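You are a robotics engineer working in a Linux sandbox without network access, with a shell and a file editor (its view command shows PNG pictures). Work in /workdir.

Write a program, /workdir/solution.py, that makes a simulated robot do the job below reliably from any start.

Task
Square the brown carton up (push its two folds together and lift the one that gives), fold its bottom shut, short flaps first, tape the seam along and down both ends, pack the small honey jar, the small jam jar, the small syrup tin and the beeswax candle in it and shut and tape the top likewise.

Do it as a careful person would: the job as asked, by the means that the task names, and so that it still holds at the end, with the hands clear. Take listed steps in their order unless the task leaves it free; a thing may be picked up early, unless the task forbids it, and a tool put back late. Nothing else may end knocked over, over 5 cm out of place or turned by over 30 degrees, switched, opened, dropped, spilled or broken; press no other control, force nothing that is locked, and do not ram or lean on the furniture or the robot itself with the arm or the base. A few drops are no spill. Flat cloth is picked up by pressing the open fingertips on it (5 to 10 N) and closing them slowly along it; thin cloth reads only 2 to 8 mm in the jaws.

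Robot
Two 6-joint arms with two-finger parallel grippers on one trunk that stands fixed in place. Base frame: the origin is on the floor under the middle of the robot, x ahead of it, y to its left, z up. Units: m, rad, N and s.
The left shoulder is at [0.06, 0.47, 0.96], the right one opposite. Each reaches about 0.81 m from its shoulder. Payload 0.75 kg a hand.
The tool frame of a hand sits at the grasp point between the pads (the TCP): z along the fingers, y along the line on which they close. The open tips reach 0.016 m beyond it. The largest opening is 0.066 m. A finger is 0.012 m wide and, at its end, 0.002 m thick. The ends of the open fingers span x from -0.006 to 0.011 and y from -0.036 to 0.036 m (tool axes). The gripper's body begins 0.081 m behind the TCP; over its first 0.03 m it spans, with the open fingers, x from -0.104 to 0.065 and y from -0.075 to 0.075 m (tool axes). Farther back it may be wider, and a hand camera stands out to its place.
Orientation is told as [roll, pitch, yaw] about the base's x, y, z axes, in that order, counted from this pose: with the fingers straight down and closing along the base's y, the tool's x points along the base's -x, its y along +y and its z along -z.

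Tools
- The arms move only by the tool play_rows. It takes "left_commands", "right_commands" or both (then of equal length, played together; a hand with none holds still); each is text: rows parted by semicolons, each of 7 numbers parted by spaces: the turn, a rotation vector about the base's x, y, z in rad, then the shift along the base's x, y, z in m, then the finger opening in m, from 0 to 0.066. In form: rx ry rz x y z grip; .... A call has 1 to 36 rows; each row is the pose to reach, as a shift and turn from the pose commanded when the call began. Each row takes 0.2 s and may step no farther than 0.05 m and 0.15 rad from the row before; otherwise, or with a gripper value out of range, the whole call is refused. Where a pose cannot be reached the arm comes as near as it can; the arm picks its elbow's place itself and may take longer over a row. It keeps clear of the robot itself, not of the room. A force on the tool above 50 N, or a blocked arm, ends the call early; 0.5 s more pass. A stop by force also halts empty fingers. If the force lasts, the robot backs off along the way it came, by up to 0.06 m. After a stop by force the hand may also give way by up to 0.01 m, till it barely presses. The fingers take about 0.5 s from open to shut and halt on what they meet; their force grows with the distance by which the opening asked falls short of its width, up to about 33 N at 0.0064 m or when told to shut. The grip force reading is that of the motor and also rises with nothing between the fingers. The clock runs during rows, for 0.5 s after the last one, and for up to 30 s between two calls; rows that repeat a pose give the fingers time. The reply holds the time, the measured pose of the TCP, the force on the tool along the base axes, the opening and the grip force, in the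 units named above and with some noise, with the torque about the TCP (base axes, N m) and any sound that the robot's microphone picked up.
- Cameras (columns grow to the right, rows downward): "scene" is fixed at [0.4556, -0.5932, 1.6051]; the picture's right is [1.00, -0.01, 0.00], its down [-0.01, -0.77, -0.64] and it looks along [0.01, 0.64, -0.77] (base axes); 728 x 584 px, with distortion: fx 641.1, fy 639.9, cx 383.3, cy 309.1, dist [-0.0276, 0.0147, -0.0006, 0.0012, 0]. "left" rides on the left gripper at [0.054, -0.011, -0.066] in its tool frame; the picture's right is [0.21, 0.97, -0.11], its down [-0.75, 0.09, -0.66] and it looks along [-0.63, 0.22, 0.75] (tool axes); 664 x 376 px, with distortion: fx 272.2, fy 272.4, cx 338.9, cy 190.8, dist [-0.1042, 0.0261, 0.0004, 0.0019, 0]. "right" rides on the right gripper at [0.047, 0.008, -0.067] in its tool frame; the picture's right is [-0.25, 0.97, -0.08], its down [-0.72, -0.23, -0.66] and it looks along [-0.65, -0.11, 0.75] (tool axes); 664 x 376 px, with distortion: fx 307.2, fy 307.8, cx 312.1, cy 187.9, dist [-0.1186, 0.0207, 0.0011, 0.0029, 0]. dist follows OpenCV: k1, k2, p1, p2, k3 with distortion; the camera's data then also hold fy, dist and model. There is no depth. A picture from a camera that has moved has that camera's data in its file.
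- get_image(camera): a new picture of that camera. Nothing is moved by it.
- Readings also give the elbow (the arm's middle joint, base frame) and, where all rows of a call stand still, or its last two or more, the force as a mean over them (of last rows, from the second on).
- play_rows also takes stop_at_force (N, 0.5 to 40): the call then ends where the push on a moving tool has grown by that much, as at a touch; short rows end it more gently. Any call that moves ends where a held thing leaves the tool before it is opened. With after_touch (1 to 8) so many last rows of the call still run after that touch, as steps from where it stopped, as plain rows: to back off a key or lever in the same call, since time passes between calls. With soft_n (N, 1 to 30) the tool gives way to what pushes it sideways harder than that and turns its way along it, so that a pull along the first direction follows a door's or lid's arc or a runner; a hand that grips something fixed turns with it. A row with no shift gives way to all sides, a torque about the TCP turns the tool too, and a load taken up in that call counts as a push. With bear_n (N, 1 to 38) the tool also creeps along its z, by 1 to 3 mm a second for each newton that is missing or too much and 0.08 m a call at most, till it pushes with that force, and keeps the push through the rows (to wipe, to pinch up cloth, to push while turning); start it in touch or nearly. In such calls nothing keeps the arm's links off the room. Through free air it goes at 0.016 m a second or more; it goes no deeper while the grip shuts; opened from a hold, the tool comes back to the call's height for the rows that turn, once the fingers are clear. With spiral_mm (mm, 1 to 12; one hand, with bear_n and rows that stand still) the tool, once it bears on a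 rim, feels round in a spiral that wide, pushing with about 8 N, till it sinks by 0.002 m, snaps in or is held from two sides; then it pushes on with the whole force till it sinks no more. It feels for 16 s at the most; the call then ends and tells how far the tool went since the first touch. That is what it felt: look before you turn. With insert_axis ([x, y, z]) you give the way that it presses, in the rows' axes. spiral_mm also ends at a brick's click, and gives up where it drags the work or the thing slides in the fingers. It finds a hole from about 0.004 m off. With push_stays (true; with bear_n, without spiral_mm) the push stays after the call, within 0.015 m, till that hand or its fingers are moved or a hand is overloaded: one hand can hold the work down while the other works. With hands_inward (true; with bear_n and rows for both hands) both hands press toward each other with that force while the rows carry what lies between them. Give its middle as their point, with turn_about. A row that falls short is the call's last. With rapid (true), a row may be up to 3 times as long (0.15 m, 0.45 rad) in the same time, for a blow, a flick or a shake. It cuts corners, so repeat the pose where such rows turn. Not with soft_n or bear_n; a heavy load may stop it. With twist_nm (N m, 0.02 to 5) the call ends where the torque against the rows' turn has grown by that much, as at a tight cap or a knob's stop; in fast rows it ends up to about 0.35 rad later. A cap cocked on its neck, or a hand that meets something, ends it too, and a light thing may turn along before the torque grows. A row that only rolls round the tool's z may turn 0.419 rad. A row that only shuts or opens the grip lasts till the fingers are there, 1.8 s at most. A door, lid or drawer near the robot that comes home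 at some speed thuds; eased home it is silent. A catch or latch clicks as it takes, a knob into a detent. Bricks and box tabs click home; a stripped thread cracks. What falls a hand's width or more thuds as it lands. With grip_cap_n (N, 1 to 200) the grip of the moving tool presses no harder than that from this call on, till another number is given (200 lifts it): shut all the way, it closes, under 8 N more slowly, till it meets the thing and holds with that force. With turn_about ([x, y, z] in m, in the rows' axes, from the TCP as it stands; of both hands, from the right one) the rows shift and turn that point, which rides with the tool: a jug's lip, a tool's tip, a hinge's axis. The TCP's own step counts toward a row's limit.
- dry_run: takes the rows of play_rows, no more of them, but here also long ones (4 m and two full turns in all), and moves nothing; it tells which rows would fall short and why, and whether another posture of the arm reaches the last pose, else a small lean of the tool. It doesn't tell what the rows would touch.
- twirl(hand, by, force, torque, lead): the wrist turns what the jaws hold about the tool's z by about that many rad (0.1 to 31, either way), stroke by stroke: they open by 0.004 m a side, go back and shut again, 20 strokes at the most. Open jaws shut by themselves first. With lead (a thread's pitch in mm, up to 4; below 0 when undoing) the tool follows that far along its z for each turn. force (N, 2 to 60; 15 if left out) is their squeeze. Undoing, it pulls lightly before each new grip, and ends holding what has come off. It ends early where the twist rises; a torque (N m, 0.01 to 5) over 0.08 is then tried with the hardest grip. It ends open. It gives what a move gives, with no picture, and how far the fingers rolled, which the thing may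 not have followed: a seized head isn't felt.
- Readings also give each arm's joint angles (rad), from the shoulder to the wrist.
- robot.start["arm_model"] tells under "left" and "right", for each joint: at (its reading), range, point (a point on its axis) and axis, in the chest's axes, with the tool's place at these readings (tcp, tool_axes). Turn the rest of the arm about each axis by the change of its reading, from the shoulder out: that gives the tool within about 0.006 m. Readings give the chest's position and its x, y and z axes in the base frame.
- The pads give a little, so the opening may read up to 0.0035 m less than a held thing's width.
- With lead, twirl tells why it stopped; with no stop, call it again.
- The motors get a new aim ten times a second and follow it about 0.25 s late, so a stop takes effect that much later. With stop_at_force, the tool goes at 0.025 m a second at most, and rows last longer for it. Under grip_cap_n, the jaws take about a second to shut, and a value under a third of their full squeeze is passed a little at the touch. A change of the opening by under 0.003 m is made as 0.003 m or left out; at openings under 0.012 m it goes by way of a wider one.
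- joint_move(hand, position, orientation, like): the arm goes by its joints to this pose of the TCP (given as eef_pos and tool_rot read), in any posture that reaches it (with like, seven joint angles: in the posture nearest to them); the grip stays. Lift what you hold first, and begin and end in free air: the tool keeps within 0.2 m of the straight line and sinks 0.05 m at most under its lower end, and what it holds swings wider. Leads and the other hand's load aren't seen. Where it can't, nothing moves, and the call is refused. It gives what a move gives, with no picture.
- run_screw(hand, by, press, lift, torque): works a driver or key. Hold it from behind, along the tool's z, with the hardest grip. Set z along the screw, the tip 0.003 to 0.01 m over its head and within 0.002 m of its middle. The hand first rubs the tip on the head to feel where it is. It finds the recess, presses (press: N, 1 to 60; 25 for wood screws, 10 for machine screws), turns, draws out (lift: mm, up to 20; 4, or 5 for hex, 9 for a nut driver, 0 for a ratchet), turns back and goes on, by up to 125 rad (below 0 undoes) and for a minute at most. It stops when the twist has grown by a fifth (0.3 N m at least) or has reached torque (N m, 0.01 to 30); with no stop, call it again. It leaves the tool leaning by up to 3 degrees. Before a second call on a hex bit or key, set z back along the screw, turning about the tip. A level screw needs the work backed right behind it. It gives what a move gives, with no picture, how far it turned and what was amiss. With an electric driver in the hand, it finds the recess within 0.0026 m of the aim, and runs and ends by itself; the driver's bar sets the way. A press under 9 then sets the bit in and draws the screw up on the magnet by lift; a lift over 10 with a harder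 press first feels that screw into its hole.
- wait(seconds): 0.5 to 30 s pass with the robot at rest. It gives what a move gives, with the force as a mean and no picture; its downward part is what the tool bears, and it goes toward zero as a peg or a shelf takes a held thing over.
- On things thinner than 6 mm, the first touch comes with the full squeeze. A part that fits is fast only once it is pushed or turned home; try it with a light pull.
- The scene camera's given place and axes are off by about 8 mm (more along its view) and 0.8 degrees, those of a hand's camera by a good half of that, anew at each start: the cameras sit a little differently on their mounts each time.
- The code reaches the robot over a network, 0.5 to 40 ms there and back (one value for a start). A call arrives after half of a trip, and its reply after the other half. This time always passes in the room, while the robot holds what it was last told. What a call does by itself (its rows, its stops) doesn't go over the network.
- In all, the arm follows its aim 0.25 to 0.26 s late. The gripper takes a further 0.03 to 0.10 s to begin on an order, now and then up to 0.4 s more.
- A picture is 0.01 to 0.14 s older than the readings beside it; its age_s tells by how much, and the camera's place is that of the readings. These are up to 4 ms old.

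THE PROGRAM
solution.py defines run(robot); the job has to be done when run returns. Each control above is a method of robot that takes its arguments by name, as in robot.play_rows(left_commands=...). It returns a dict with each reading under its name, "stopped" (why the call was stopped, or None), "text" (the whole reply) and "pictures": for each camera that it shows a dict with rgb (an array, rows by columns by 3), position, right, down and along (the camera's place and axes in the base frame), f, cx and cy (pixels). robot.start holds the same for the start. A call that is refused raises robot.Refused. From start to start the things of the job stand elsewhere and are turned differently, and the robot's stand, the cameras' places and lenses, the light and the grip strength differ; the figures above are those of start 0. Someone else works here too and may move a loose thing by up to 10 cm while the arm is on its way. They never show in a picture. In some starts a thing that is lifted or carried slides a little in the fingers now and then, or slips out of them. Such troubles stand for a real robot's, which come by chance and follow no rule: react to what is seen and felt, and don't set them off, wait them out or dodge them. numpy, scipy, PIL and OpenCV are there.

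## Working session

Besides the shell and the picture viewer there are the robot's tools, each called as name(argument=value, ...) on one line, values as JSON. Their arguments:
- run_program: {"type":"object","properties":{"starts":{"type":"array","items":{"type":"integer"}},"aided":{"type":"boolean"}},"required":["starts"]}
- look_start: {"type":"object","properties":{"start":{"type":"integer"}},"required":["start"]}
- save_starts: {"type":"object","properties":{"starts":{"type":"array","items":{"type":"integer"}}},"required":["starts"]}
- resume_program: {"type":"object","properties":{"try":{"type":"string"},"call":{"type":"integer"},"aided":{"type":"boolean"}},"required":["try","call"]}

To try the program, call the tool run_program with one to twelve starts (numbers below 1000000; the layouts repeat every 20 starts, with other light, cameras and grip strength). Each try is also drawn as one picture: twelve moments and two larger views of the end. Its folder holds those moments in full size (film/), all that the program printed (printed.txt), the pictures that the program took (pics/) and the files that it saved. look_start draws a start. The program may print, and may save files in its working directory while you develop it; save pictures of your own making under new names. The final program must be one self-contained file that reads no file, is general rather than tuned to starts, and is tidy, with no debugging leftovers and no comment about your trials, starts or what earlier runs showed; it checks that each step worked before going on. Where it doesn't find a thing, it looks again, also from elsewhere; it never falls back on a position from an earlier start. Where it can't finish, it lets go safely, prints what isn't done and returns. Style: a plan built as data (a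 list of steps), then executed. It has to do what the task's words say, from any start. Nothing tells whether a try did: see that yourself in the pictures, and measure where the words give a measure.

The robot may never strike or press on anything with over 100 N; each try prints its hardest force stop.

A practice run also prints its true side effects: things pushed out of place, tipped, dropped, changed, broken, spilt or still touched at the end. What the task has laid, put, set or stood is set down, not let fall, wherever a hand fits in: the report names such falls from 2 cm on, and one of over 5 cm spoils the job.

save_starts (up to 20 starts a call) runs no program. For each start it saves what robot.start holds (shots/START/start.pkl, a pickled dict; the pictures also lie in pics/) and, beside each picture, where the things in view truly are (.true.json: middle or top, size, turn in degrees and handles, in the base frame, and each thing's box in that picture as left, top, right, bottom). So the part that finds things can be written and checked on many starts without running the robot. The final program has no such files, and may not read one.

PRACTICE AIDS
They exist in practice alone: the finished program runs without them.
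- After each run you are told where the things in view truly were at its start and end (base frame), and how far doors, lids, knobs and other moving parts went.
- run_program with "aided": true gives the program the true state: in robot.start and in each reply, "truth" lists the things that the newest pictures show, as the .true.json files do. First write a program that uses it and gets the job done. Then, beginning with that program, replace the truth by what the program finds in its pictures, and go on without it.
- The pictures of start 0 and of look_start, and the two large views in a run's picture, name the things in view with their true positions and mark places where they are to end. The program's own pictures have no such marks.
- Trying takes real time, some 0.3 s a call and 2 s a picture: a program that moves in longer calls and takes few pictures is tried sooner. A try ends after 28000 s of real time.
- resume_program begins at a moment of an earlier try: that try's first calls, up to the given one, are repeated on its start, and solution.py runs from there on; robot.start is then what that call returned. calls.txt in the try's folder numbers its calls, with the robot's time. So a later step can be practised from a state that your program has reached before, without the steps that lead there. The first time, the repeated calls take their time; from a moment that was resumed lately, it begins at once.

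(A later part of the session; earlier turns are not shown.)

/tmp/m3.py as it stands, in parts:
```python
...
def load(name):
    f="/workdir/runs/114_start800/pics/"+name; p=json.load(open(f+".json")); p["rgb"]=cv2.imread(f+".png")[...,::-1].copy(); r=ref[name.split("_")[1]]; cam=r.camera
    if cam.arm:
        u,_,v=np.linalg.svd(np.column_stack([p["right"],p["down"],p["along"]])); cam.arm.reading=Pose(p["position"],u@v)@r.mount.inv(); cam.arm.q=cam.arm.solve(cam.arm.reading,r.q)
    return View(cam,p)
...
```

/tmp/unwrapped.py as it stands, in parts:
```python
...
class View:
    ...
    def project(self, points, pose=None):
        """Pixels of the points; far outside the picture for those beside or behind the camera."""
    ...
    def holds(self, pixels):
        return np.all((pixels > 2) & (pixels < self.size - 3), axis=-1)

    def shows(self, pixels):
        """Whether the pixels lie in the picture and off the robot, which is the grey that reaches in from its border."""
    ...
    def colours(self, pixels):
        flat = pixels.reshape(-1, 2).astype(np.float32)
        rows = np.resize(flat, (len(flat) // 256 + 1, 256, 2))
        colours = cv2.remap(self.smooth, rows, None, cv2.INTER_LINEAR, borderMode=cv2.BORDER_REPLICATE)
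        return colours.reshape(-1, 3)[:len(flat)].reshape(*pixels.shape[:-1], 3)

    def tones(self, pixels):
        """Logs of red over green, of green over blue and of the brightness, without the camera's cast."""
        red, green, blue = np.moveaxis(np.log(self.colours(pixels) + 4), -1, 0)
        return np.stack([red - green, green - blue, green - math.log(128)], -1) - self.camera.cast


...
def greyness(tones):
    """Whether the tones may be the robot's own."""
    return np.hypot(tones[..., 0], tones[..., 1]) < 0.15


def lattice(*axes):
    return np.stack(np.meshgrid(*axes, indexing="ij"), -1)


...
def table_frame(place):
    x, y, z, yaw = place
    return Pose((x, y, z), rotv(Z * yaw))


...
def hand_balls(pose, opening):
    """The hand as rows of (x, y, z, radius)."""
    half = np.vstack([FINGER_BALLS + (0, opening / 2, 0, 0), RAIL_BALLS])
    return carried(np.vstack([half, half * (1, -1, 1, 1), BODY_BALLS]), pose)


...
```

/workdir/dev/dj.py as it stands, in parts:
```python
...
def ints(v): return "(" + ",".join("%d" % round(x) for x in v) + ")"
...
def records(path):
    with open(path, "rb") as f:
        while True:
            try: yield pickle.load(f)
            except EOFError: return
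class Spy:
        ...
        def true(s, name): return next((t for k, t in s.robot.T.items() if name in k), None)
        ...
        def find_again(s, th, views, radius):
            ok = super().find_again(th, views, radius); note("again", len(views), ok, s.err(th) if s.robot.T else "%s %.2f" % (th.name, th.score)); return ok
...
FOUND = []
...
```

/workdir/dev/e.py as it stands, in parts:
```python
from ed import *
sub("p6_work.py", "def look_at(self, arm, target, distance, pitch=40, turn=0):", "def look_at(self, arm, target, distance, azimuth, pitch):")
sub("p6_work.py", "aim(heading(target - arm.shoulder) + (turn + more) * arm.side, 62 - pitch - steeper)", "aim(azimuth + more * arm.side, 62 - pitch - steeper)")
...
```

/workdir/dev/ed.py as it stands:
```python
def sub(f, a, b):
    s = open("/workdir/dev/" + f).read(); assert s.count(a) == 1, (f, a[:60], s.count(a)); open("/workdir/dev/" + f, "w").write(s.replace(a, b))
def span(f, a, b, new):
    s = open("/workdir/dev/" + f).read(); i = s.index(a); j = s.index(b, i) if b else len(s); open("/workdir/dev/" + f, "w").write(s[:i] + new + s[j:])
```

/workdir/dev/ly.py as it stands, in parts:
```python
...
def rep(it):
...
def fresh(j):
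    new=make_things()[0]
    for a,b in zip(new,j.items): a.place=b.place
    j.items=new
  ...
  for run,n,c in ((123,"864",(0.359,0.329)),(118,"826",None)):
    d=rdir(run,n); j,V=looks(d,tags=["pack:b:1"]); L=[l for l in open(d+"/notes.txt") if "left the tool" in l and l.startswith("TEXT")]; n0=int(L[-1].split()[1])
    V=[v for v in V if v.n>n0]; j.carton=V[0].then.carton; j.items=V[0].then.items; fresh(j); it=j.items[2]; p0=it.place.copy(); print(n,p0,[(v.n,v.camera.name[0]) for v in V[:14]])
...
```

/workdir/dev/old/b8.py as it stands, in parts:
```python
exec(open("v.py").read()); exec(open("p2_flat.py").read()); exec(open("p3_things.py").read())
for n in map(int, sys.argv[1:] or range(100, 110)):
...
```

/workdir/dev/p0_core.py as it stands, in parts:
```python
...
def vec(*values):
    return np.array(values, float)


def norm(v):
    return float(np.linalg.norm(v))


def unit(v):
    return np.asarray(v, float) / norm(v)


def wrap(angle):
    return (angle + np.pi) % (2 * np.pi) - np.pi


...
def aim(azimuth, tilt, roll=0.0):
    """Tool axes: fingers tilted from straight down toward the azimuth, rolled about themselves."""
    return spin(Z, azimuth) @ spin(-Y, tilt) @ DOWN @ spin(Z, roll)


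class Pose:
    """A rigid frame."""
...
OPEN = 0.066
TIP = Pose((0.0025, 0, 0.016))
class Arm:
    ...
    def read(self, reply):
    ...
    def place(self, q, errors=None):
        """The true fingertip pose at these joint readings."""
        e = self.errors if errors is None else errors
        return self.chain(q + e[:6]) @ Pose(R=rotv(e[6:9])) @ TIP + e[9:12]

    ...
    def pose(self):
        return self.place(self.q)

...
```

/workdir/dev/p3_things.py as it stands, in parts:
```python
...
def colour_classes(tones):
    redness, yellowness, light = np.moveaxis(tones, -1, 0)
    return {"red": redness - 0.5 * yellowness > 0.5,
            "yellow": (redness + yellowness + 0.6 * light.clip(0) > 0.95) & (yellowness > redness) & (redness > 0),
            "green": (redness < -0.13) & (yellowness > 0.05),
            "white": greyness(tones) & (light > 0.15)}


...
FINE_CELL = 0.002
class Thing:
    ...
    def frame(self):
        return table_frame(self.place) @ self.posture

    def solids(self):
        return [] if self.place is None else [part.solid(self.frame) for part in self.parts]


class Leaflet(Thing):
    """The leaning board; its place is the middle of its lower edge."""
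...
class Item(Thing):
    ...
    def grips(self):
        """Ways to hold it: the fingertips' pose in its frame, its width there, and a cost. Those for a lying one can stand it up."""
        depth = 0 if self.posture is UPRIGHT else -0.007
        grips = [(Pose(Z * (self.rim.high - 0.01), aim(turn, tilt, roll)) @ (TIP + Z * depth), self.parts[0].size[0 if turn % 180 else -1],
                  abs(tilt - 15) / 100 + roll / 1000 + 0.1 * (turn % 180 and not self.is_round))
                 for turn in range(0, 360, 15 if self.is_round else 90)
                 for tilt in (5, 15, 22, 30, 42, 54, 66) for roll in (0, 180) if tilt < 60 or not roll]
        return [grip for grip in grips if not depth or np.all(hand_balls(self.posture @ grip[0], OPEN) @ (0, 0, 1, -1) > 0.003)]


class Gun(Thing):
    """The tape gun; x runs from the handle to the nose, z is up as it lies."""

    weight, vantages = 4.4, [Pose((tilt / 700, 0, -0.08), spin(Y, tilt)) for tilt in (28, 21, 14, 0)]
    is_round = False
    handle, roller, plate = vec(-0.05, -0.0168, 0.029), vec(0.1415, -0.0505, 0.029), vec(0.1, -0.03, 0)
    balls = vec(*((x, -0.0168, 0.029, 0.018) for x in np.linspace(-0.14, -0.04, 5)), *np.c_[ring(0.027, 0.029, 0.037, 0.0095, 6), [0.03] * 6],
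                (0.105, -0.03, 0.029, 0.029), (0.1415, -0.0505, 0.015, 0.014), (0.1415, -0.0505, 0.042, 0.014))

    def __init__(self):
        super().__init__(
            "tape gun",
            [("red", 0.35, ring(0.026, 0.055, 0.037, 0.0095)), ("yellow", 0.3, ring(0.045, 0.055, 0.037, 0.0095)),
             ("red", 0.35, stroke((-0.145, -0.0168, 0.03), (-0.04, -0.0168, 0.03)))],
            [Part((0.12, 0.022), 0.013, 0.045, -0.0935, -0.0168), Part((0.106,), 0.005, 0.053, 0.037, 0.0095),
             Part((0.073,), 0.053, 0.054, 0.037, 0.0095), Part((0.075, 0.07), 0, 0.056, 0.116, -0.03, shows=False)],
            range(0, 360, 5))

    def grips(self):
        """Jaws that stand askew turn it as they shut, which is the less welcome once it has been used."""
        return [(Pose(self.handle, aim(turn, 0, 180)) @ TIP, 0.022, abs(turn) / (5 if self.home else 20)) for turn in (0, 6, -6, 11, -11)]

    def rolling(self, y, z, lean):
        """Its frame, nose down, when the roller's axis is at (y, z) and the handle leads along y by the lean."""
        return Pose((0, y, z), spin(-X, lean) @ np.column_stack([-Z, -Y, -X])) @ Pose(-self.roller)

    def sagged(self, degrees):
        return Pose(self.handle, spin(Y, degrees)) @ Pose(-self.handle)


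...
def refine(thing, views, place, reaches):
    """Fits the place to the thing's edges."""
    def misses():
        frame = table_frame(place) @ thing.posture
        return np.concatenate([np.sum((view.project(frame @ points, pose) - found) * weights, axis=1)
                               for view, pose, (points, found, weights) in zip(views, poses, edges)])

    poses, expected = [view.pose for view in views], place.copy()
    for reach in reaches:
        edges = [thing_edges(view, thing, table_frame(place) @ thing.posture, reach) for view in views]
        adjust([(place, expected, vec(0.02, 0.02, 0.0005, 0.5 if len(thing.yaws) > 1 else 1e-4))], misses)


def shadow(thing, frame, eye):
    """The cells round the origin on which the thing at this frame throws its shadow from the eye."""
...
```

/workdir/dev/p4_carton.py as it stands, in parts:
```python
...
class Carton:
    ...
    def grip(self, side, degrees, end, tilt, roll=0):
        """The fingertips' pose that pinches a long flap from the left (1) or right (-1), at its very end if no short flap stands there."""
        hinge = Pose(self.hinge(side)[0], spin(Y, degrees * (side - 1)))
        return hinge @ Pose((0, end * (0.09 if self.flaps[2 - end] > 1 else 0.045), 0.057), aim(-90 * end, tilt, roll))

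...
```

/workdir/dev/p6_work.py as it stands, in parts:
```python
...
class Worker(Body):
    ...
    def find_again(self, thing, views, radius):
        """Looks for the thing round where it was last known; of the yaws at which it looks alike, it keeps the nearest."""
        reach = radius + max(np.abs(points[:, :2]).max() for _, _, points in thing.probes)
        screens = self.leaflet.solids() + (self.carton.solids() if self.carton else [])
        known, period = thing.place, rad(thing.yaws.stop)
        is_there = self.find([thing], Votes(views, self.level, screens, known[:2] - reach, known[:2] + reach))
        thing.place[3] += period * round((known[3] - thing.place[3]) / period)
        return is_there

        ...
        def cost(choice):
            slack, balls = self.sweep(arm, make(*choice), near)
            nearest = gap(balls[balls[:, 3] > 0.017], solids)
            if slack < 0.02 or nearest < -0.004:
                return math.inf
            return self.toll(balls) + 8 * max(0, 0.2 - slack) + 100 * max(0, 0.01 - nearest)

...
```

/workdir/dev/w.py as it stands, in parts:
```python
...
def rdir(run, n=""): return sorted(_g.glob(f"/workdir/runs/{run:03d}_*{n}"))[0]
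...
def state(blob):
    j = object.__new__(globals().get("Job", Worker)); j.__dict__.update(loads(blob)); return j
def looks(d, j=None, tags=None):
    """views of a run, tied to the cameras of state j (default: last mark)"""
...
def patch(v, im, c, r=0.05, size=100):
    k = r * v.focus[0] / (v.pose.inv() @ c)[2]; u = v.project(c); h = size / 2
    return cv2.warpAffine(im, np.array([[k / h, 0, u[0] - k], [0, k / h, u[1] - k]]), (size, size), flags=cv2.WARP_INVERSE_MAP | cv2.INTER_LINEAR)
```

View /workdir/my/a.png

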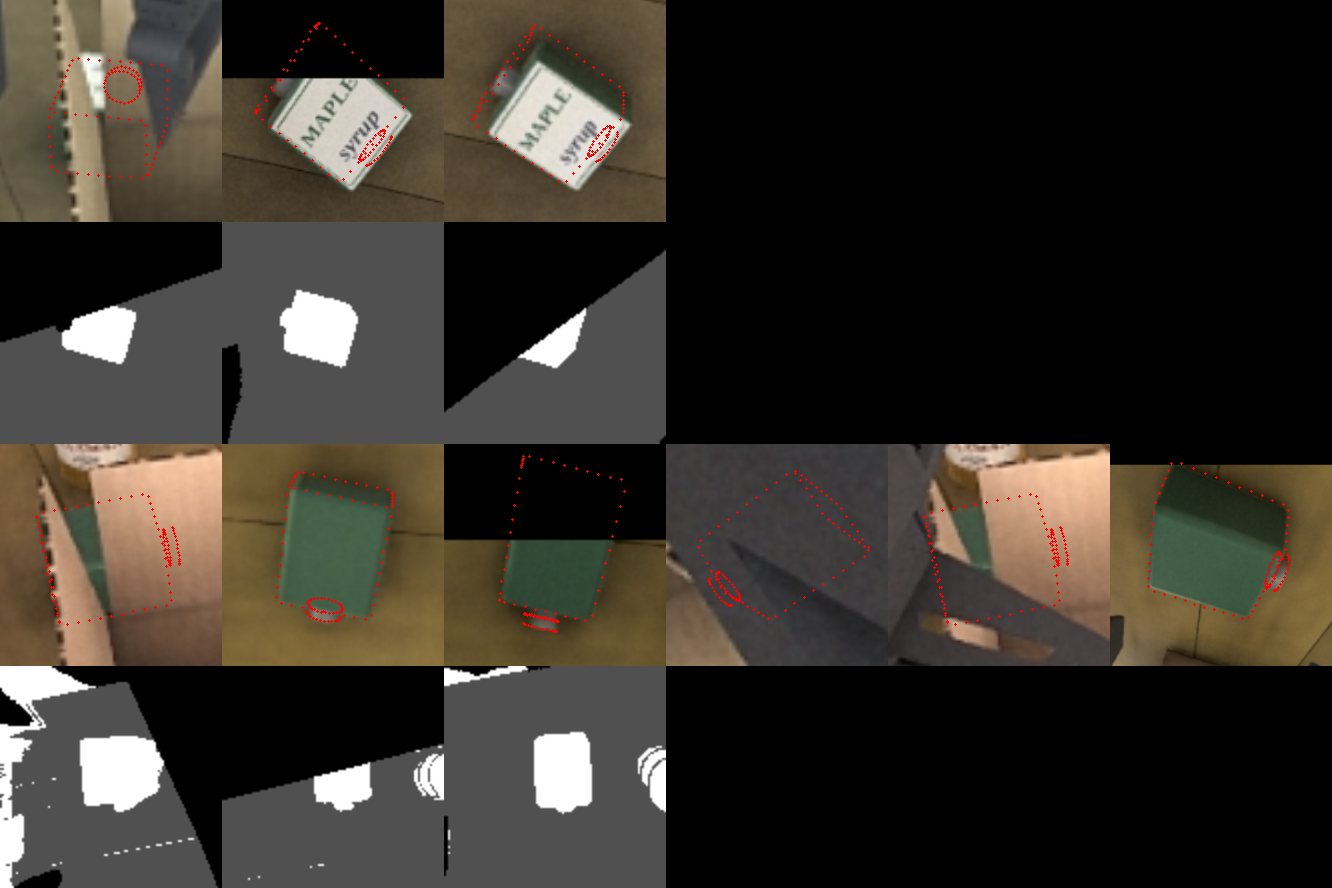

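```bash
cd /workdir/dev; cat > /tmp/g.py <<'E'
exec(open("/workdir/dev/ly.py").read())
d=rdir(123,"864"); j,V=looks(d,tags=["pack:b:1"]); L=[l for l in open(d+"/notes.txt") if "left the tool" in l and l.startswith("TEXT")]; n0=int(L[-1].split()[1])
ims=[];c=vec(0.359,0.332,j.level+0.02)
for v in V:
    if v.n>n0-12 and v.camera.arm and v.holds(v.project(c)):
        ims.append(np.uint8(255*(patch(v,v.rgb[...,::-1],c,0.06,330)/255)**0.7)); print(v.n,ints((v.pose.p-c)*1000),end="; ")
ims=(ims+[ims[0]*0]*8)[:8]
cv2.imwrite("/workdir/my/a.png",np.vstack([np.hstack(ims[:4]),np.hstack(ims[4:])]))
E
python3 /tmp/g.py; grep -h -i "syrup" /workdir/runs/123_start864/*.txt | grep -v "^again\|TROUBLE\|Could" | cut -c1-250 | head -5; python3 - <<'E'
import json,glob
for f in sorted(glob.glob("/workdir/shots/*/pics/*scene*.true.json"))[:20]:
    T=json.load(open(f)); T=T if isinstance(T,list) else T.get("things",T)
    for t in T:
        if "syrup" in t["name"]: print(t["size"],end=" ")
E
```

```text
323 (-6,-50,352); 327 (111,110,137); 338 (-6,-51,351); 342 (-146,-21,353); 359 (-104,-491,310); 362 (44,-93,136); 365 (25,98,135); 369 (-6,-51,353); 371 (-144,-20,350); 389 (-104,-490,311); 392 (26,98,138); 396 (-5,-50,351); 398 (-146,-19,351); 416 (-105,-492,311); 419 (24,98,136); 423 (-6,-51,352); 425 (-146,-20,351); 443 (-107,-492,310); 446 (27,99,136); 450 (-6,-52,354); 452 (-147,-19,351); picked syrup tin left w0.035 score 1.01 32.7
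put syrup tin (-2,1,0)
picked syrup tin left w0.052 score 0.70 32.7
[0.052, 0.036, 0.071] [0.052, 0.036, 0.071] [0.052, 0.036, 0.071] [0.052, 0.036, 0.071] [0.052, 0.036, 0.071] [0.052, 0.036, 0.071] [0.052, 0.036, 0.071] [0.052, 0.036, 0.071] [0.052, 0.036, 0.071] [0.052, 0.036, 0.071] [0.052, 0.036, 0.071] [0.052, 0.036, 0.071] [0.052, 0.036, 0.071] [0.052, 0.036, 0.071] [0.052, 0.036, 0.071] [0.052, 0.036, 0.071] [0.052, 0.036, 0.071] [0.052, 0.036, 0.071] [0.052, 0.036, 0.071] [0.052, 0.036, 0.071] 
```

View /workdir/my/a.png

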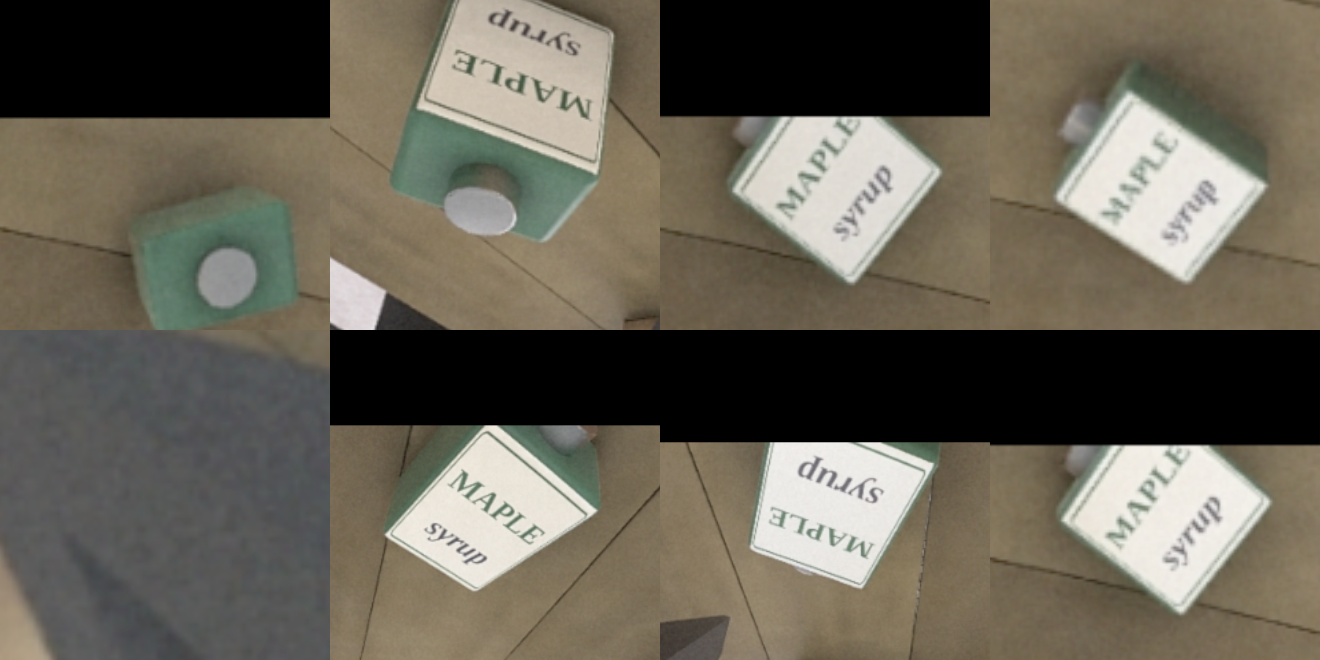

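```bash
cd /workdir/runs/123_start864; sed -n '/MARK pack:b:1/,$p' notes.txt | cut -c1-170 | head -32; grep "^L 3[12][0-9] \|^L 33[0-3] " trace.txt | cut -c1-150; echo; cd ../118_start826;  sed -n '/MARK pack:b:1/,$p' notes.txt | cut -c1-170 | head -12
```

```text
MARK pack:b:1 call 314 t=644.1
again 2 True syrup tin 0.83
again 2 False syrup tin 0.59
again 3 True syrup tin 1.19
again 2 True syrup tin 0.70
picked syrup tin left w0.052 score 0.70 32.7
TEXT 333 stopped in row 5 (left hand): the held thing left the tool; the commanded pose is now the measured one
TROUBLE pack the syrup tin [2139, 235, 273, 2299, 1205] the move was stopped in row 5 (left hand): the held thing left the tool; the commanded pos
again 3 False syrup tin 0.47
again 4 False syrup tin 0.54
again 5 False syrup tin 0.52
again 6 False syrup tin 0.53
again 7 False syrup tin 0.52
again 8 False syrup tin 0.47
TROUBLE take the hands clear [2182] the syrup tin is not to be seen
easiest look 0 0
easiest look 0 0
fit 0.70
track moved0 (0,0,0) yaw-0 sh2/2 fl(-10,0,-12,-1)/(-10,0,-12,0)
again 2 True syrup tin 0.71
again 2 False syrup tin 0.55
again 3 False syrup tin 0.56
again 4 False syrup tin 0.55
again 5 False syrup tin 0.53
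again 6 False syrup tin 0.51
again 7 False syrup tin 0.53
again 8 False syrup tin 0.46
TROUBLE pack the syrup tin [2136, 2342, 1385] the syrup tin is not to be seen
easiest look 0 0
easiest look 0 0
fit 0.70
track moved0 (0,0,0) yaw0 sh2/2 fl(-10,0,-12,0)/(-10,0,-12,-1)
L 310 (302,223,1012) (2,1,0) q(-73,-24,196,-16,113,15) (0,0,0,0,0,0) F(6,-5,2) w0.0659/0
L 312 (302,223,1012) (2,1,0) q(-73,-24,196,-16,113,15) (1,0,0,0,0,0) F(8,-6,2) w0.0659/0
L 315 (373,478,850) (0,0,-3) q(39,1,238,-87,77,181) (0,1,0,-1,0,1) F(2,0,4) w0.0580/0
L 318 (418,416,850) (0,-1,-1) q(4,47,166,-38,146,258) (0,0,0,0,0,0) F(-10,0,0) w0.0659/0
L 322 (400,300,1030) (0,0,-1) q(-43,7,153,-10,155,-52) (0,0,0,0,0,1) F(2,0,-4) w0.0659/0
L 324 (300,440,1030) (-1,-2,-1) q(-16,-50,210,-1,140,-61) (-1,0,0,0,0,-1) F(7,-2,4) w0.0659/0
L 326 (411,378,850) (-1,1,0) q(-4,46,169,-42,143,251) (0,0,0,0,0,0) F(-10,0,1) w0.0659/0
L 329 (401,369,824) (-2,0,-2) q(-8,49,173,-40,137,257) (0,0,1,0,-1,0) F(1,0,2) w0.0659/0
L 330 (403,370,826) (0,0,-2) q(-8,49,172,-40,137,257) (0,0,0,0,-1,0) F(-9,0,1) w0.0659/0
L 331 (382,357,783) (-2,0,-2) q(-11,54,183,-43,122,259) (0,0,0,0,0,0) F(0,1,4) w0.0521/33
L 332 (380,357,811) (1,0,-4) q(-11,47,182,-42,129,257) (0,2,-1,0,0,0) F(0,0,-7) w0.0521/33
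L 333 (380,357,861) (0,-1,-10) q(-11,37,179,-42,142,253) (0,2,1,0,-3,1) F(-2,0,0) w0.0000/23

MARK pack:b:1 call 309 t=630.1
easiest sliding (50, 0) 0.0
easiest sliding (50, 0) 0.0
carry:1712 L(2,126,28) e(4,5,-1) F(-6,12,1) R(2,-127,25) e(4,-5,-3) F(-7,-11,2) 
carry:1714 L(-1,127,24) e(1,5,-4) F(8,1,-6) R(2,-127,24) e(5,-6,-4) F(-6,-12,2) 
easiest look 0 0
easiest look 0 0
fit 0.72
track moved4 (4,1,0) yaw-0 sh0/0 fl(-11,1,-11,-1)/(-11,0,-11,0)
again 2 True syrup tin 1.32
picked syrup tin left w0.035 score 1.32 33.4
TEXT 327 stopped in row 4 (left hand): the held thing left the tool; the commanded pose is now the measured one
```

```bash
cd /workdir/dev; cat > /tmp/g.py <<'E'
exec(open("/workdir/dev/ly.py").read())
rows=[]
for run,n in ((123,"864"),):
    d=rdir(run,n); j,V=looks(d,tags=["pack:b:1"]); L=[l for l in open(d+"/notes.txt") if "left the tool" in l and l.startswith("TEXT")]; n0=int(L[-1].split()[1])
    V=[v for v in V if v.n>n0]; j.carton=V[0].then.carton; j.items=V[0].then.items; fresh(j); it=j.items[2]
    refine=lambda *a: None
    it.may_have_fallen=True; j.find_again(it,V[:8],0.1); ims=[]; print(rep(it))
    F=FOUND[1:]; b=max(F,key=lambda f:f[0]); r=max((f for f in F if f[3] is b[3] and abs(wrap(f[2][3]-b[2][3]))>2.5),key=lambda f:f[0])
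    mid=[v for v in V[:8] if v.camera.arm][0].pose.p-SIGHTS[0][0]; print(mid,b[:3],r[:3])
    for f in (b,r):
        ms=[]
        for e,m in SIGHTS:
            s=np.pad(shadow(it,Pose(-mid)@table_frame(f[2])@f[3],e),15); ms.append(cv2.resize(np.uint8(np.dstack([m[1]*80,m[0]*255,s*255]))[20:91,20:91],(355,355),interpolation=0)); print((s*m[0]).sum()-(s*m[1]).sum()/2,end=" ")
        rows.append(np.hstack(ms))
cv2.imwrite("/workdir/my/a.png",np.vstack(rows))
E
python3 /tmp/g.py
```

```text
patch 0.80 | 0 g830 f0.94 (355,332) y80 | 1 g897 f0.91 (359,330) y260 | *2 g1000 f0.93 (359,330) y70 rev g980
[0.365 0.348 0.769] (np.float32(1000.5), np.float32(0.9284797), array([0.359, 0.33 , 0.744, 1.222])) (np.float32(980.5), np.float32(0.9156422), array([0.359, 0.33 , 0.744, 4.538]))
302.0 394.0 157.0 333.5 467.5 186.0 
```

View /workdir/my/a.png

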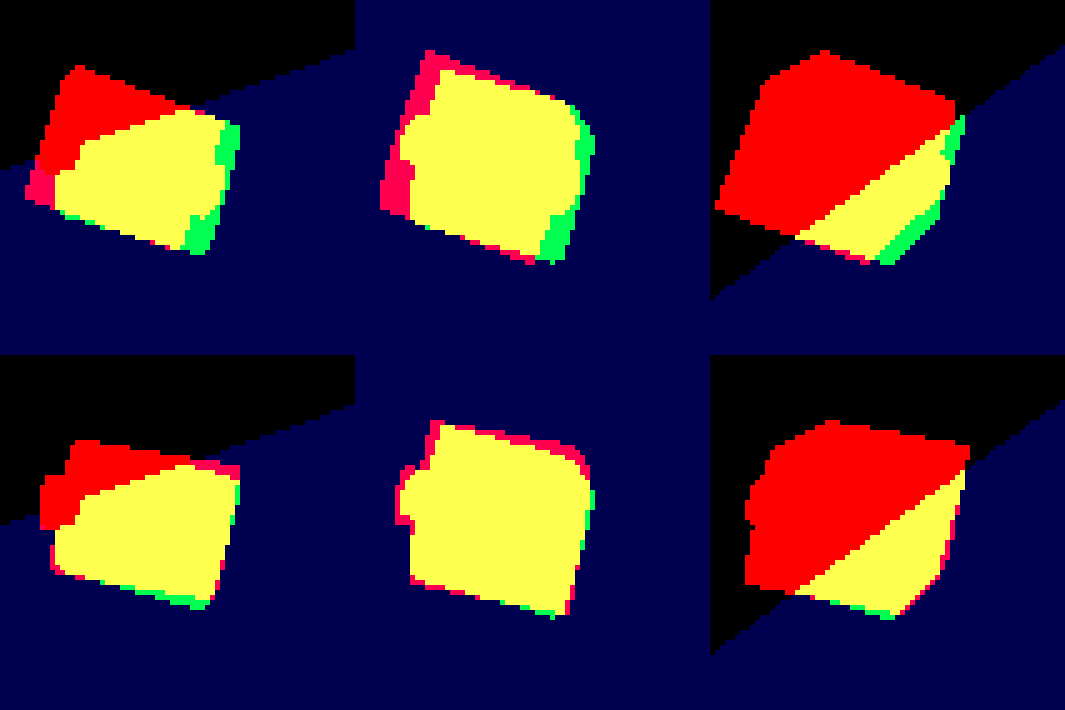

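```bash
cd /workdir/dev; cat > /tmp/ed1.py <<'E'
from ed import *
f="p3_things.py"
sub(f,'''        return table_frame(self.place) @ self.posture

''','''        return table_frame(self.place) @ self.posture

    @property
    def is_lying(self):
        return self.posture.R[2, 2] < 0.5

''')
span(f,'        """Ways to hold it: the fingertips','\n\nclass Gun','''        """Ways to hold it: the fingertips' pose in its frame, its width there, and a cost. Those for a lying one can stand it up."""
        def is_open(hand):
            return abs(hand.R[2, 1]) < 0.1 and np.all(hand_balls(hand, OPEN) @ (0, 0, 1, -1) > 0.003)

        tips = TIP + Z * -0.007 * self.is_lying
        grips = [(Pose(Z * (self.rim.high - 0.01), aim(turn, tilt, roll)) @ tips, self.parts[0].size[0 if turn % 180 else -1],
                  abs(tilt - 15) / 100 + roll / 1000 + 0.1 * (turn % 180 and not self.is_round))
                 for turn in range(0, 360, 15 if self.is_round else 90)
                 for tilt in (5, 15, 22, 30, 42, 54, 66) for roll in (0, 180) if tilt < 60 or not roll]
        return [grip for grip in grips if not self.is_lying or is_open(self.posture @ grip[0])]
''')
sub(f,'0.5 if len(thing.yaws) > 1 else 1e-4','0.5 if len(thing.yaws) > 1 or thing.is_lying else 1e-4')
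f="p6_work.py"
sub(f,'''        thing.place[3] += period * round((known[3] - thing.place[3]) / period)
''','''        if not thing.is_lying:
            thing.place[3] += period * round((known[3] - thing.place[3]) / period)
''')
E
PYTHONPATH=. python3 /tmp/ed1.py; python3 /tmp/c.py | cut -c1-200
cat > fp.py <<'E'
exec(open("/workdir/dev/ly.py").read())
from multiprocessing import Pool
def one(d):
    res=[]; j,V=looks(d); V=[v for v in V if v.tag!="start"]
    for i,v in enumerate(V[:-2]):
        if not v.camera.arm: continue
        g=[v]+[V[i+1]]*(V[i+1].camera.name=="scene")
        for k,it in enumerate(v.then.items):
            if it.place is None: continue
            c=it.place[:3]+Z*0.03
            near=norm(v.pose.p-c)<0.24 and v.holds(v.project(c))
            high=False
            if not near: continue
            j.carton,j.items,j.flat,j.gun=v.then.carton,copy.deepcopy(v.then.items),v.then.flat,v.then.gun; fresh(j); t=j.items[k]; p0=t.place.copy()
            ps=t.postures; t.postures=(); ok=j.find_again(t,g,0.08); p1=t.place.copy(); s=t.score
            t.postures=ps; t.place=p0.copy(); t.may_have_fallen=True; ok2=j.find_again(t,g,0.08)
            F=FOUND[1:]; G=[max((f[:2] for f in F if f[3] is p),default=(0,0)) for p in t.postures]
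            res.append(dict(d=d[-3:],n=v.n,cams=len(g),name=t.name[:3],ok=ok,s=s,ok2=ok2,lying=t.is_lying,off=norm((t.place-p1)[:2]),G=G,patch=FOUND[0]))
    return res
ds=sorted(sum((_g.glob("/workdir/runs/%s_*"%r) for r in sys.argv[1:]),[]))
with Pool(2) as p: R=sum(p.map(one,ds,1),[])
pickle.dump(R,open("/tmp/fp.pkl","wb")); print(len(R))
for r in R:
    if r["ok"]!=r["ok2"] or r["lying"] or r["off"]>0.003 or not r["ok"]: print(r["d"],r["n"],r["cams"],r["name"],int(r["ok"]),"%.2f"%r["s"],int(r["ok2"]),"L"*int(r["lying"]),"off%.0f p%.2f"%(r["off"]*1000,r["patch"])," ".join("%.0f/%.2f"%g for g in r["G"]))
E
time OMP_NUM_THREADS=1 python3 fp.py 123 114
```

```text
864 [0.384 0.358 0.744 0.   ] [(335, 's'), (338, 'l'), (340, 'l'), (342, 'l'), (344, 'l'), (346, 'l'), (348, 'l'), (350, 'l'), (357, 'l'), (359, 'r'), (360, 's'), (362, 'l'), (363, 's'), (365, 'l')]
2 True 0.52 patch 0.80 | 0 g316 f0.98 (366,329) y80 | 1 g293 f0.94 (362,333) y90 | *2 g346 f0.96 (359,332) y246 rev g336 [0.359 0.332 0.744 4.295] 0.3s
3 True 0.47 patch 0.80 | 0 g316 f0.98 (366,329) y80 | 1 g293 f0.94 (362,333) y90 | *2 g346 f0.96 (359,332) y246 rev g336 [0.359 0.332 0.744 4.295] 0.3s
4 True 0.54 patch 0.82 | 0 g731 f0.99 (356,333) y70 | 1 g719 f0.94 (358,329) y260 | *2 g832 f0.93 (360,332) y253 rev g804 [0.36  0.332 0.744 4.418] 0.4s
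8 True 0.49 patch 0.80 | 0 g830 f0.94 (355,332) y80 | 1 g897 f0.91 (359,330) y260 | *2 g1000 f0.93 (359,332) y253 rev g962 [0.359 0.332 0.744 4.407] 0.7s
826 [0.292 0.317 0.737 0.   ] [(329, 's'), (332, 'l'), (334, 'l'), (340, 'l'), (342, 'r'), (343, 's'), (345, 'l'), (346, 's'), (348, 'l'), (349, 's'), (351, 'l'), (352, 's'), (354, 'l'), (355, 's')]
2 True 0.95 patch 1.00 | 0 g416 f0.97 (327,323) y20 | 1 g398 f0.94 (333,323) y20 | *2 g490 f0.97 (338,321) y2 rev g466 [0.338 0.321 0.737 0.043] 0.2s
3 True 0.93 patch 1.00 | 0 g548 f0.97 (329,321) y20 | 1 g564 f0.94 (333,321) y20 | *2 g710 f0.96 (337,322) y3 rev g678 [0.337 0.322 0.737 0.056] 0.4s
4 True 0.91 patch 1.00 | 0 g548 f0.97 (329,321) y20 | 1 g564 f0.94 (333,321) y20 | *2 g710 f0.96 (337,322) y3 rev g678 [0.337 0.322 0.737 0.056] 0.4s
8 True 0.78 patch 1.00 | 0 g770 f0.76 (329,329) y0 | 1 g977 f0.84 (335,327) y0 | *2 g1282 f0.93 (336,321) y4 rev g1226 [0.336 0.321 0.737 0.065] 0.7smultiprocessing.pool.RemoteTraceback: 
"""
Traceback (most recent call last):
  File "/workdir/dev/fp.py", line 4, in one
    res=[]; j,V=looks(d); V=[v for v in V if v.tag!="start"]
                ~~~~~^^^
  File "<string>", line 11, in looks
  File "/workdir/dev/dj.py", line 22, in records
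    with open(path, "rb") as f:
         ~~~~^^^^^^^^^^^^
FileNotFoundError: [Errno 2] No such file or directory: '/workdir/runs/114_start800/marks.pkl'
"""

The above exception was the direct cause of the following exception:

Traceback (most recent call last):
  File "/workdir/dev/fp.py", line 21, in <module>
    with Pool(2) as p: R=sum(p.map(one,ds,1),[])
                             ~~~~~^^^^^^^^^^
FileNotFoundError: [Errno 2] No such file or directory: '/workdir/runs/114_start800/marks.pkl'

real	0m19.298s
user	0m36.529s
sys	0m1.013s
```

```bash
cd /workdir/dev; time OMP_NUM_THREADS=1 python3 fp.py 123 115 118 119 2>&1 | tail -60
```

```text
845 276 2 jam 1 0.98 1  off3 p0.92 1122/0.92 1044/0.92
845 276 2 syr 0 0.58 1 L off25 p0.88 741/0.97 788/0.98 753/0.99
845 298 2 syr 1 1.14 1 L off11 p1.00 590/0.88 641/0.98 506/0.88
848 60 2 hon 1 0.98 1  off3 p0.70 1408/0.93 1236/0.92
848 229 2 hon 0 0.42 1 L off127 p0.50 470/0.88 608/1.00
848 337 2 hon 1 0.76 1  off7 p0.63 774/0.93 742/0.99
851 60 2 hon 1 0.98 0  off1 p0.92 -31/0.46 22/0.53
851 166 2 hon 0 0.35 1 L off129 p0.61 1191/0.89 1504/0.99
851 264 2 hon 1 0.86 0  off0 p1.00 102/0.59 172/0.69
851 285 2 jam 1 0.64 0  off4 p0.17 0/0.00 0/0.00
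851 317 2 syr 1 1.03 1  off6 p1.00 836/0.92 829/0.96 720/0.99
832 250 2 hon 1 1.15 1  off27 p1.00 1069/1.00 928/1.00
832 282 2 jam 1 0.86 1 L off185 p0.69 924/0.79 1078/0.86
832 303 2 syr 1 1.17 1 L off10 p1.00 691/0.95 698/0.99 555/0.91
832 324 2 can 1 1.35 1  off6 p1.00 739/1.00 583/0.99
832 351 2 can 1 1.28 1  off4 p1.00 856/1.00 776/0.97
843 60 2 hon 1 0.96 1  off58 p0.92 526/0.77 470/0.77
843 153 2 hon 0 0.33 0  off0 p0.33 12/0.28 34/0.31
843 255 2 hon 1 1.03 1 L off127 p1.00 1070/1.00 1090/1.00
843 340 2 can 1 1.16 1  off65 p1.00 576/0.86 576/0.97
851 60 2 hon 1 0.93 0  off1 p0.92 -32/0.46 22/0.54
851 164 2 hon 0 0.34 1 L off133 p0.55 1132/0.86 1510/0.97
851 260 2 hon 1 0.87 0  off0 p1.00 103/0.60 166/0.69
851 280 2 jam 1 0.66 0  off4 p0.17 0/0.00 0/0.00
860 60 2 hon 1 0.78 0  off1 p0.91 -100/0.44 -100/0.44
860 98 2 hon 1 0.78 0  off4 p0.83 -108/0.44 -95/0.45
860 108 2 jam 1 0.82 0  off0 p0.54 -147/0.44 -145/0.43
860 282 2 hon 1 0.80 0  off2 p0.72 182/0.57 96/0.54
860 313 2 jam 1 0.65 0  off1 p0.38 -270/0.38 -256/0.38
860 336 2 jam 1 0.66 1 L off173 p0.41 510/0.70 659/0.74
860 398 2 can 1 1.16 1  off10 p0.83 830/0.94 742/0.95
861 60 2 jam 1 0.98 0  off1 p0.62 430/0.66 348/0.64
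861 257 2 hon 1 0.91 0  off0 p1.00 168/0.63 224/0.66
861 289 2 jam 1 0.93 0  off4 p1.00 327/0.61 416/0.67
862 60 2 hon 1 0.94 0  off1 p0.75 79/0.54 132/0.56
862 66 2 hon 1 0.92 0  off86 p0.88 150/0.55 308/0.63
862 69 2 hon 1 1.09 1 L off24 p1.00 332/0.73 431/0.90
862 241 2 hon 1 1.11 1  off27 p1.00 514/0.74 448/0.87
862 273 2 jam 1 0.71 1 L off132 p0.44 1284/0.93 1341/0.97
862 303 2 syr 1 1.13 1 L off6 p1.00 598/0.91 598/0.96 430/0.84
864 60 2 hon 1 0.89 0  off0 p0.76 -51/0.48 13/0.50
864 164 2 can 0 0.56 1 L off4 p0.72 196/0.94 200/0.95
864 260 2 hon 1 0.91 1 L off167 p0.80 958/0.92 1097/0.94
864 293 2 jam 1 0.98 0  off1 p0.70 370/0.61 506/0.67
864 319 2 syr 0 0.59 1  off39 p0.90 776/0.87 742/0.92 732/0.98
864 327 2 syr 1 0.70 1 L off14 p0.90 641/0.84 620/0.86 658/0.98
864 362 2 syr 1 0.71 1 L off28 p0.87 457/0.93 442/0.92 479/0.94
864 365 2 syr 0 0.55 1 L off24 p0.82 362/0.82 400/0.93 436/0.92
864 392 2 syr 0 0.57 1  off60 p0.82 368/0.98 337/0.98 358/0.94
864 419 2 syr 0 0.54 1 L off33 p0.82 359/0.91 362/0.97 375/0.94
864 446 2 syr 0 0.57 1 L off33 p0.82 330/0.86 355/0.98 376/0.94
869 167 2 can 1 0.92 1  off57 p1.00 409/0.89 409/0.83
869 248 2 hon 1 0.98 1  off31 p1.00 1093/1.00 959/1.00
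869 248 2 jam 1 0.93 1 L off17 p0.54 1197/0.89 1266/0.89
869 311 2 syr 1 1.07 1 L off6 p0.96 816/0.92 831/0.96 644/0.81
869 311 2 can 1 1.09 1  off47 p0.95 828/1.00 808/0.99
869 332 2 can 1 1.07 1 L off146 p0.96 644/0.95 665/0.99
870 247 2 hon 1 0.94 1  off110 p0.73 1694/0.94 1610/0.93
870 278 2 jam 1 0.98 1 L off80 p0.47 441/0.74 610/0.81
870 301 2 syr 1 1.17 1 L off13 p1.00 569/0.92 594/0.97 492/0.86
real	1m22.065s
user	2m36.216s
sys	0m2.731s
```

```bash
cd /workdir/dev; grep -n -A4 "^def greyness\|^def cardness" p*.py | cut -c1-170; cat > /tmp/h.py <<'E'
exec(open("/workdir/dev/ly.py").read())
ds=sorted(sum((_g.glob("/workdir/runs/%s_*"%r) for r in ("123","115","118")),[])); rows=[]; keep=[]
for d in ds:
    j,V=looks(d,j=state(list(records(d+"/marks.pkl"))[0]["state"]),tags=["start"]); c=j.items[2].place[:3]+Z*0.025
    cells = lattice(*[np.arange(-32, 32) * FINE_CELL] * 2, [0])[:, :, 0]
    V=[v for v in V if (v.holds(v.project(c+cells[10:-10,10:-10]))&v.shows(v.project(c+cells[10:-10,10:-10]))).mean()>0.9 and v.camera.arm]
    if not V: continue
    v=max(V,key=lambda v:unit(v.pose.p-c)[2]); px=v.project(c+cells); t=v.tones(px); w=np.median(t.reshape(-1,3),axis=0)
    print(ints(w*100),end=" "); keep.append((v.colours(px),t,w))
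pickle.dump(keep,open("/tmp/h.pkl","wb"))
E
python3 /tmp/h.py; cat > /tmp/i.py <<'E'
exec(open("/workdir/dev/w.py").read())
cols=[]
for c,t,w in pickle.load(open("/tmp/h.pkl","rb"))[:24]:
    ms=[colour_classes(t)["green"]|greyness(t),(w-t)[...,:2]@vec(1,0.4)>0.11,(w-t)[...,:2]@vec(1,0.25)>0.45*(w[:2]@vec(1,0.25))]
    cols.append(np.vstack([np.uint8(c[...,::-1])]+[np.uint8(np.dstack([m*255]*3)) for m in ms]))
cv2.imwrite("/workdir/my/a.png",cv2.resize(np.vstack([np.hstack(cols[:12]),np.hstack(cols[12:24])]),None,fx=1.7,fy=1.7))
E
python3 /tmp/i.py
```

```text
p2_flat.py:3:def cardness(tones):
p2_flat.py-4-    """How much the tones look like card that faces up, from 0 to 1."""
p2_flat.py-5-    off = (tones - CARD_TONE) / vec(0.035, 0.04, 0.25)
p2_flat.py-6-    return np.exp(-0.5 * np.sum(off * off, axis=-1) ** 2)
p2_flat.py-7-
--
p2_flat.py:9:def greyness(tones):
p2_flat.py-10-    """Whether the tones may be the robot's own."""
p2_flat.py-11-    return np.hypot(tones[..., 0], tones[..., 1]) < 0.15
p2_flat.py-12-
p2_flat.py-13-
(18,24,-32) (17,57,-27) (33,21,-26) (24,48,-23) (12,21,-42) (31,21,-25) (24,37,-28) (24,37,-27) (27,8,-38) (25,23,-34) (21,13,-59) (12,21,-40) (24,38,-29) (34,8,-46) (29,18,-29) (22,39,-34) (17,50,-25) (38,3,-32) (18,20,-31) (30,29,-35) (25,19,-45) (30,29,-35) (24,14,-38) (16,36,-43) (19,37,-36) (24,38,-45) (16,33,-29) (13,28,-40) (28,38,-14) (28,5,-37) (27,19,-44) 
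```

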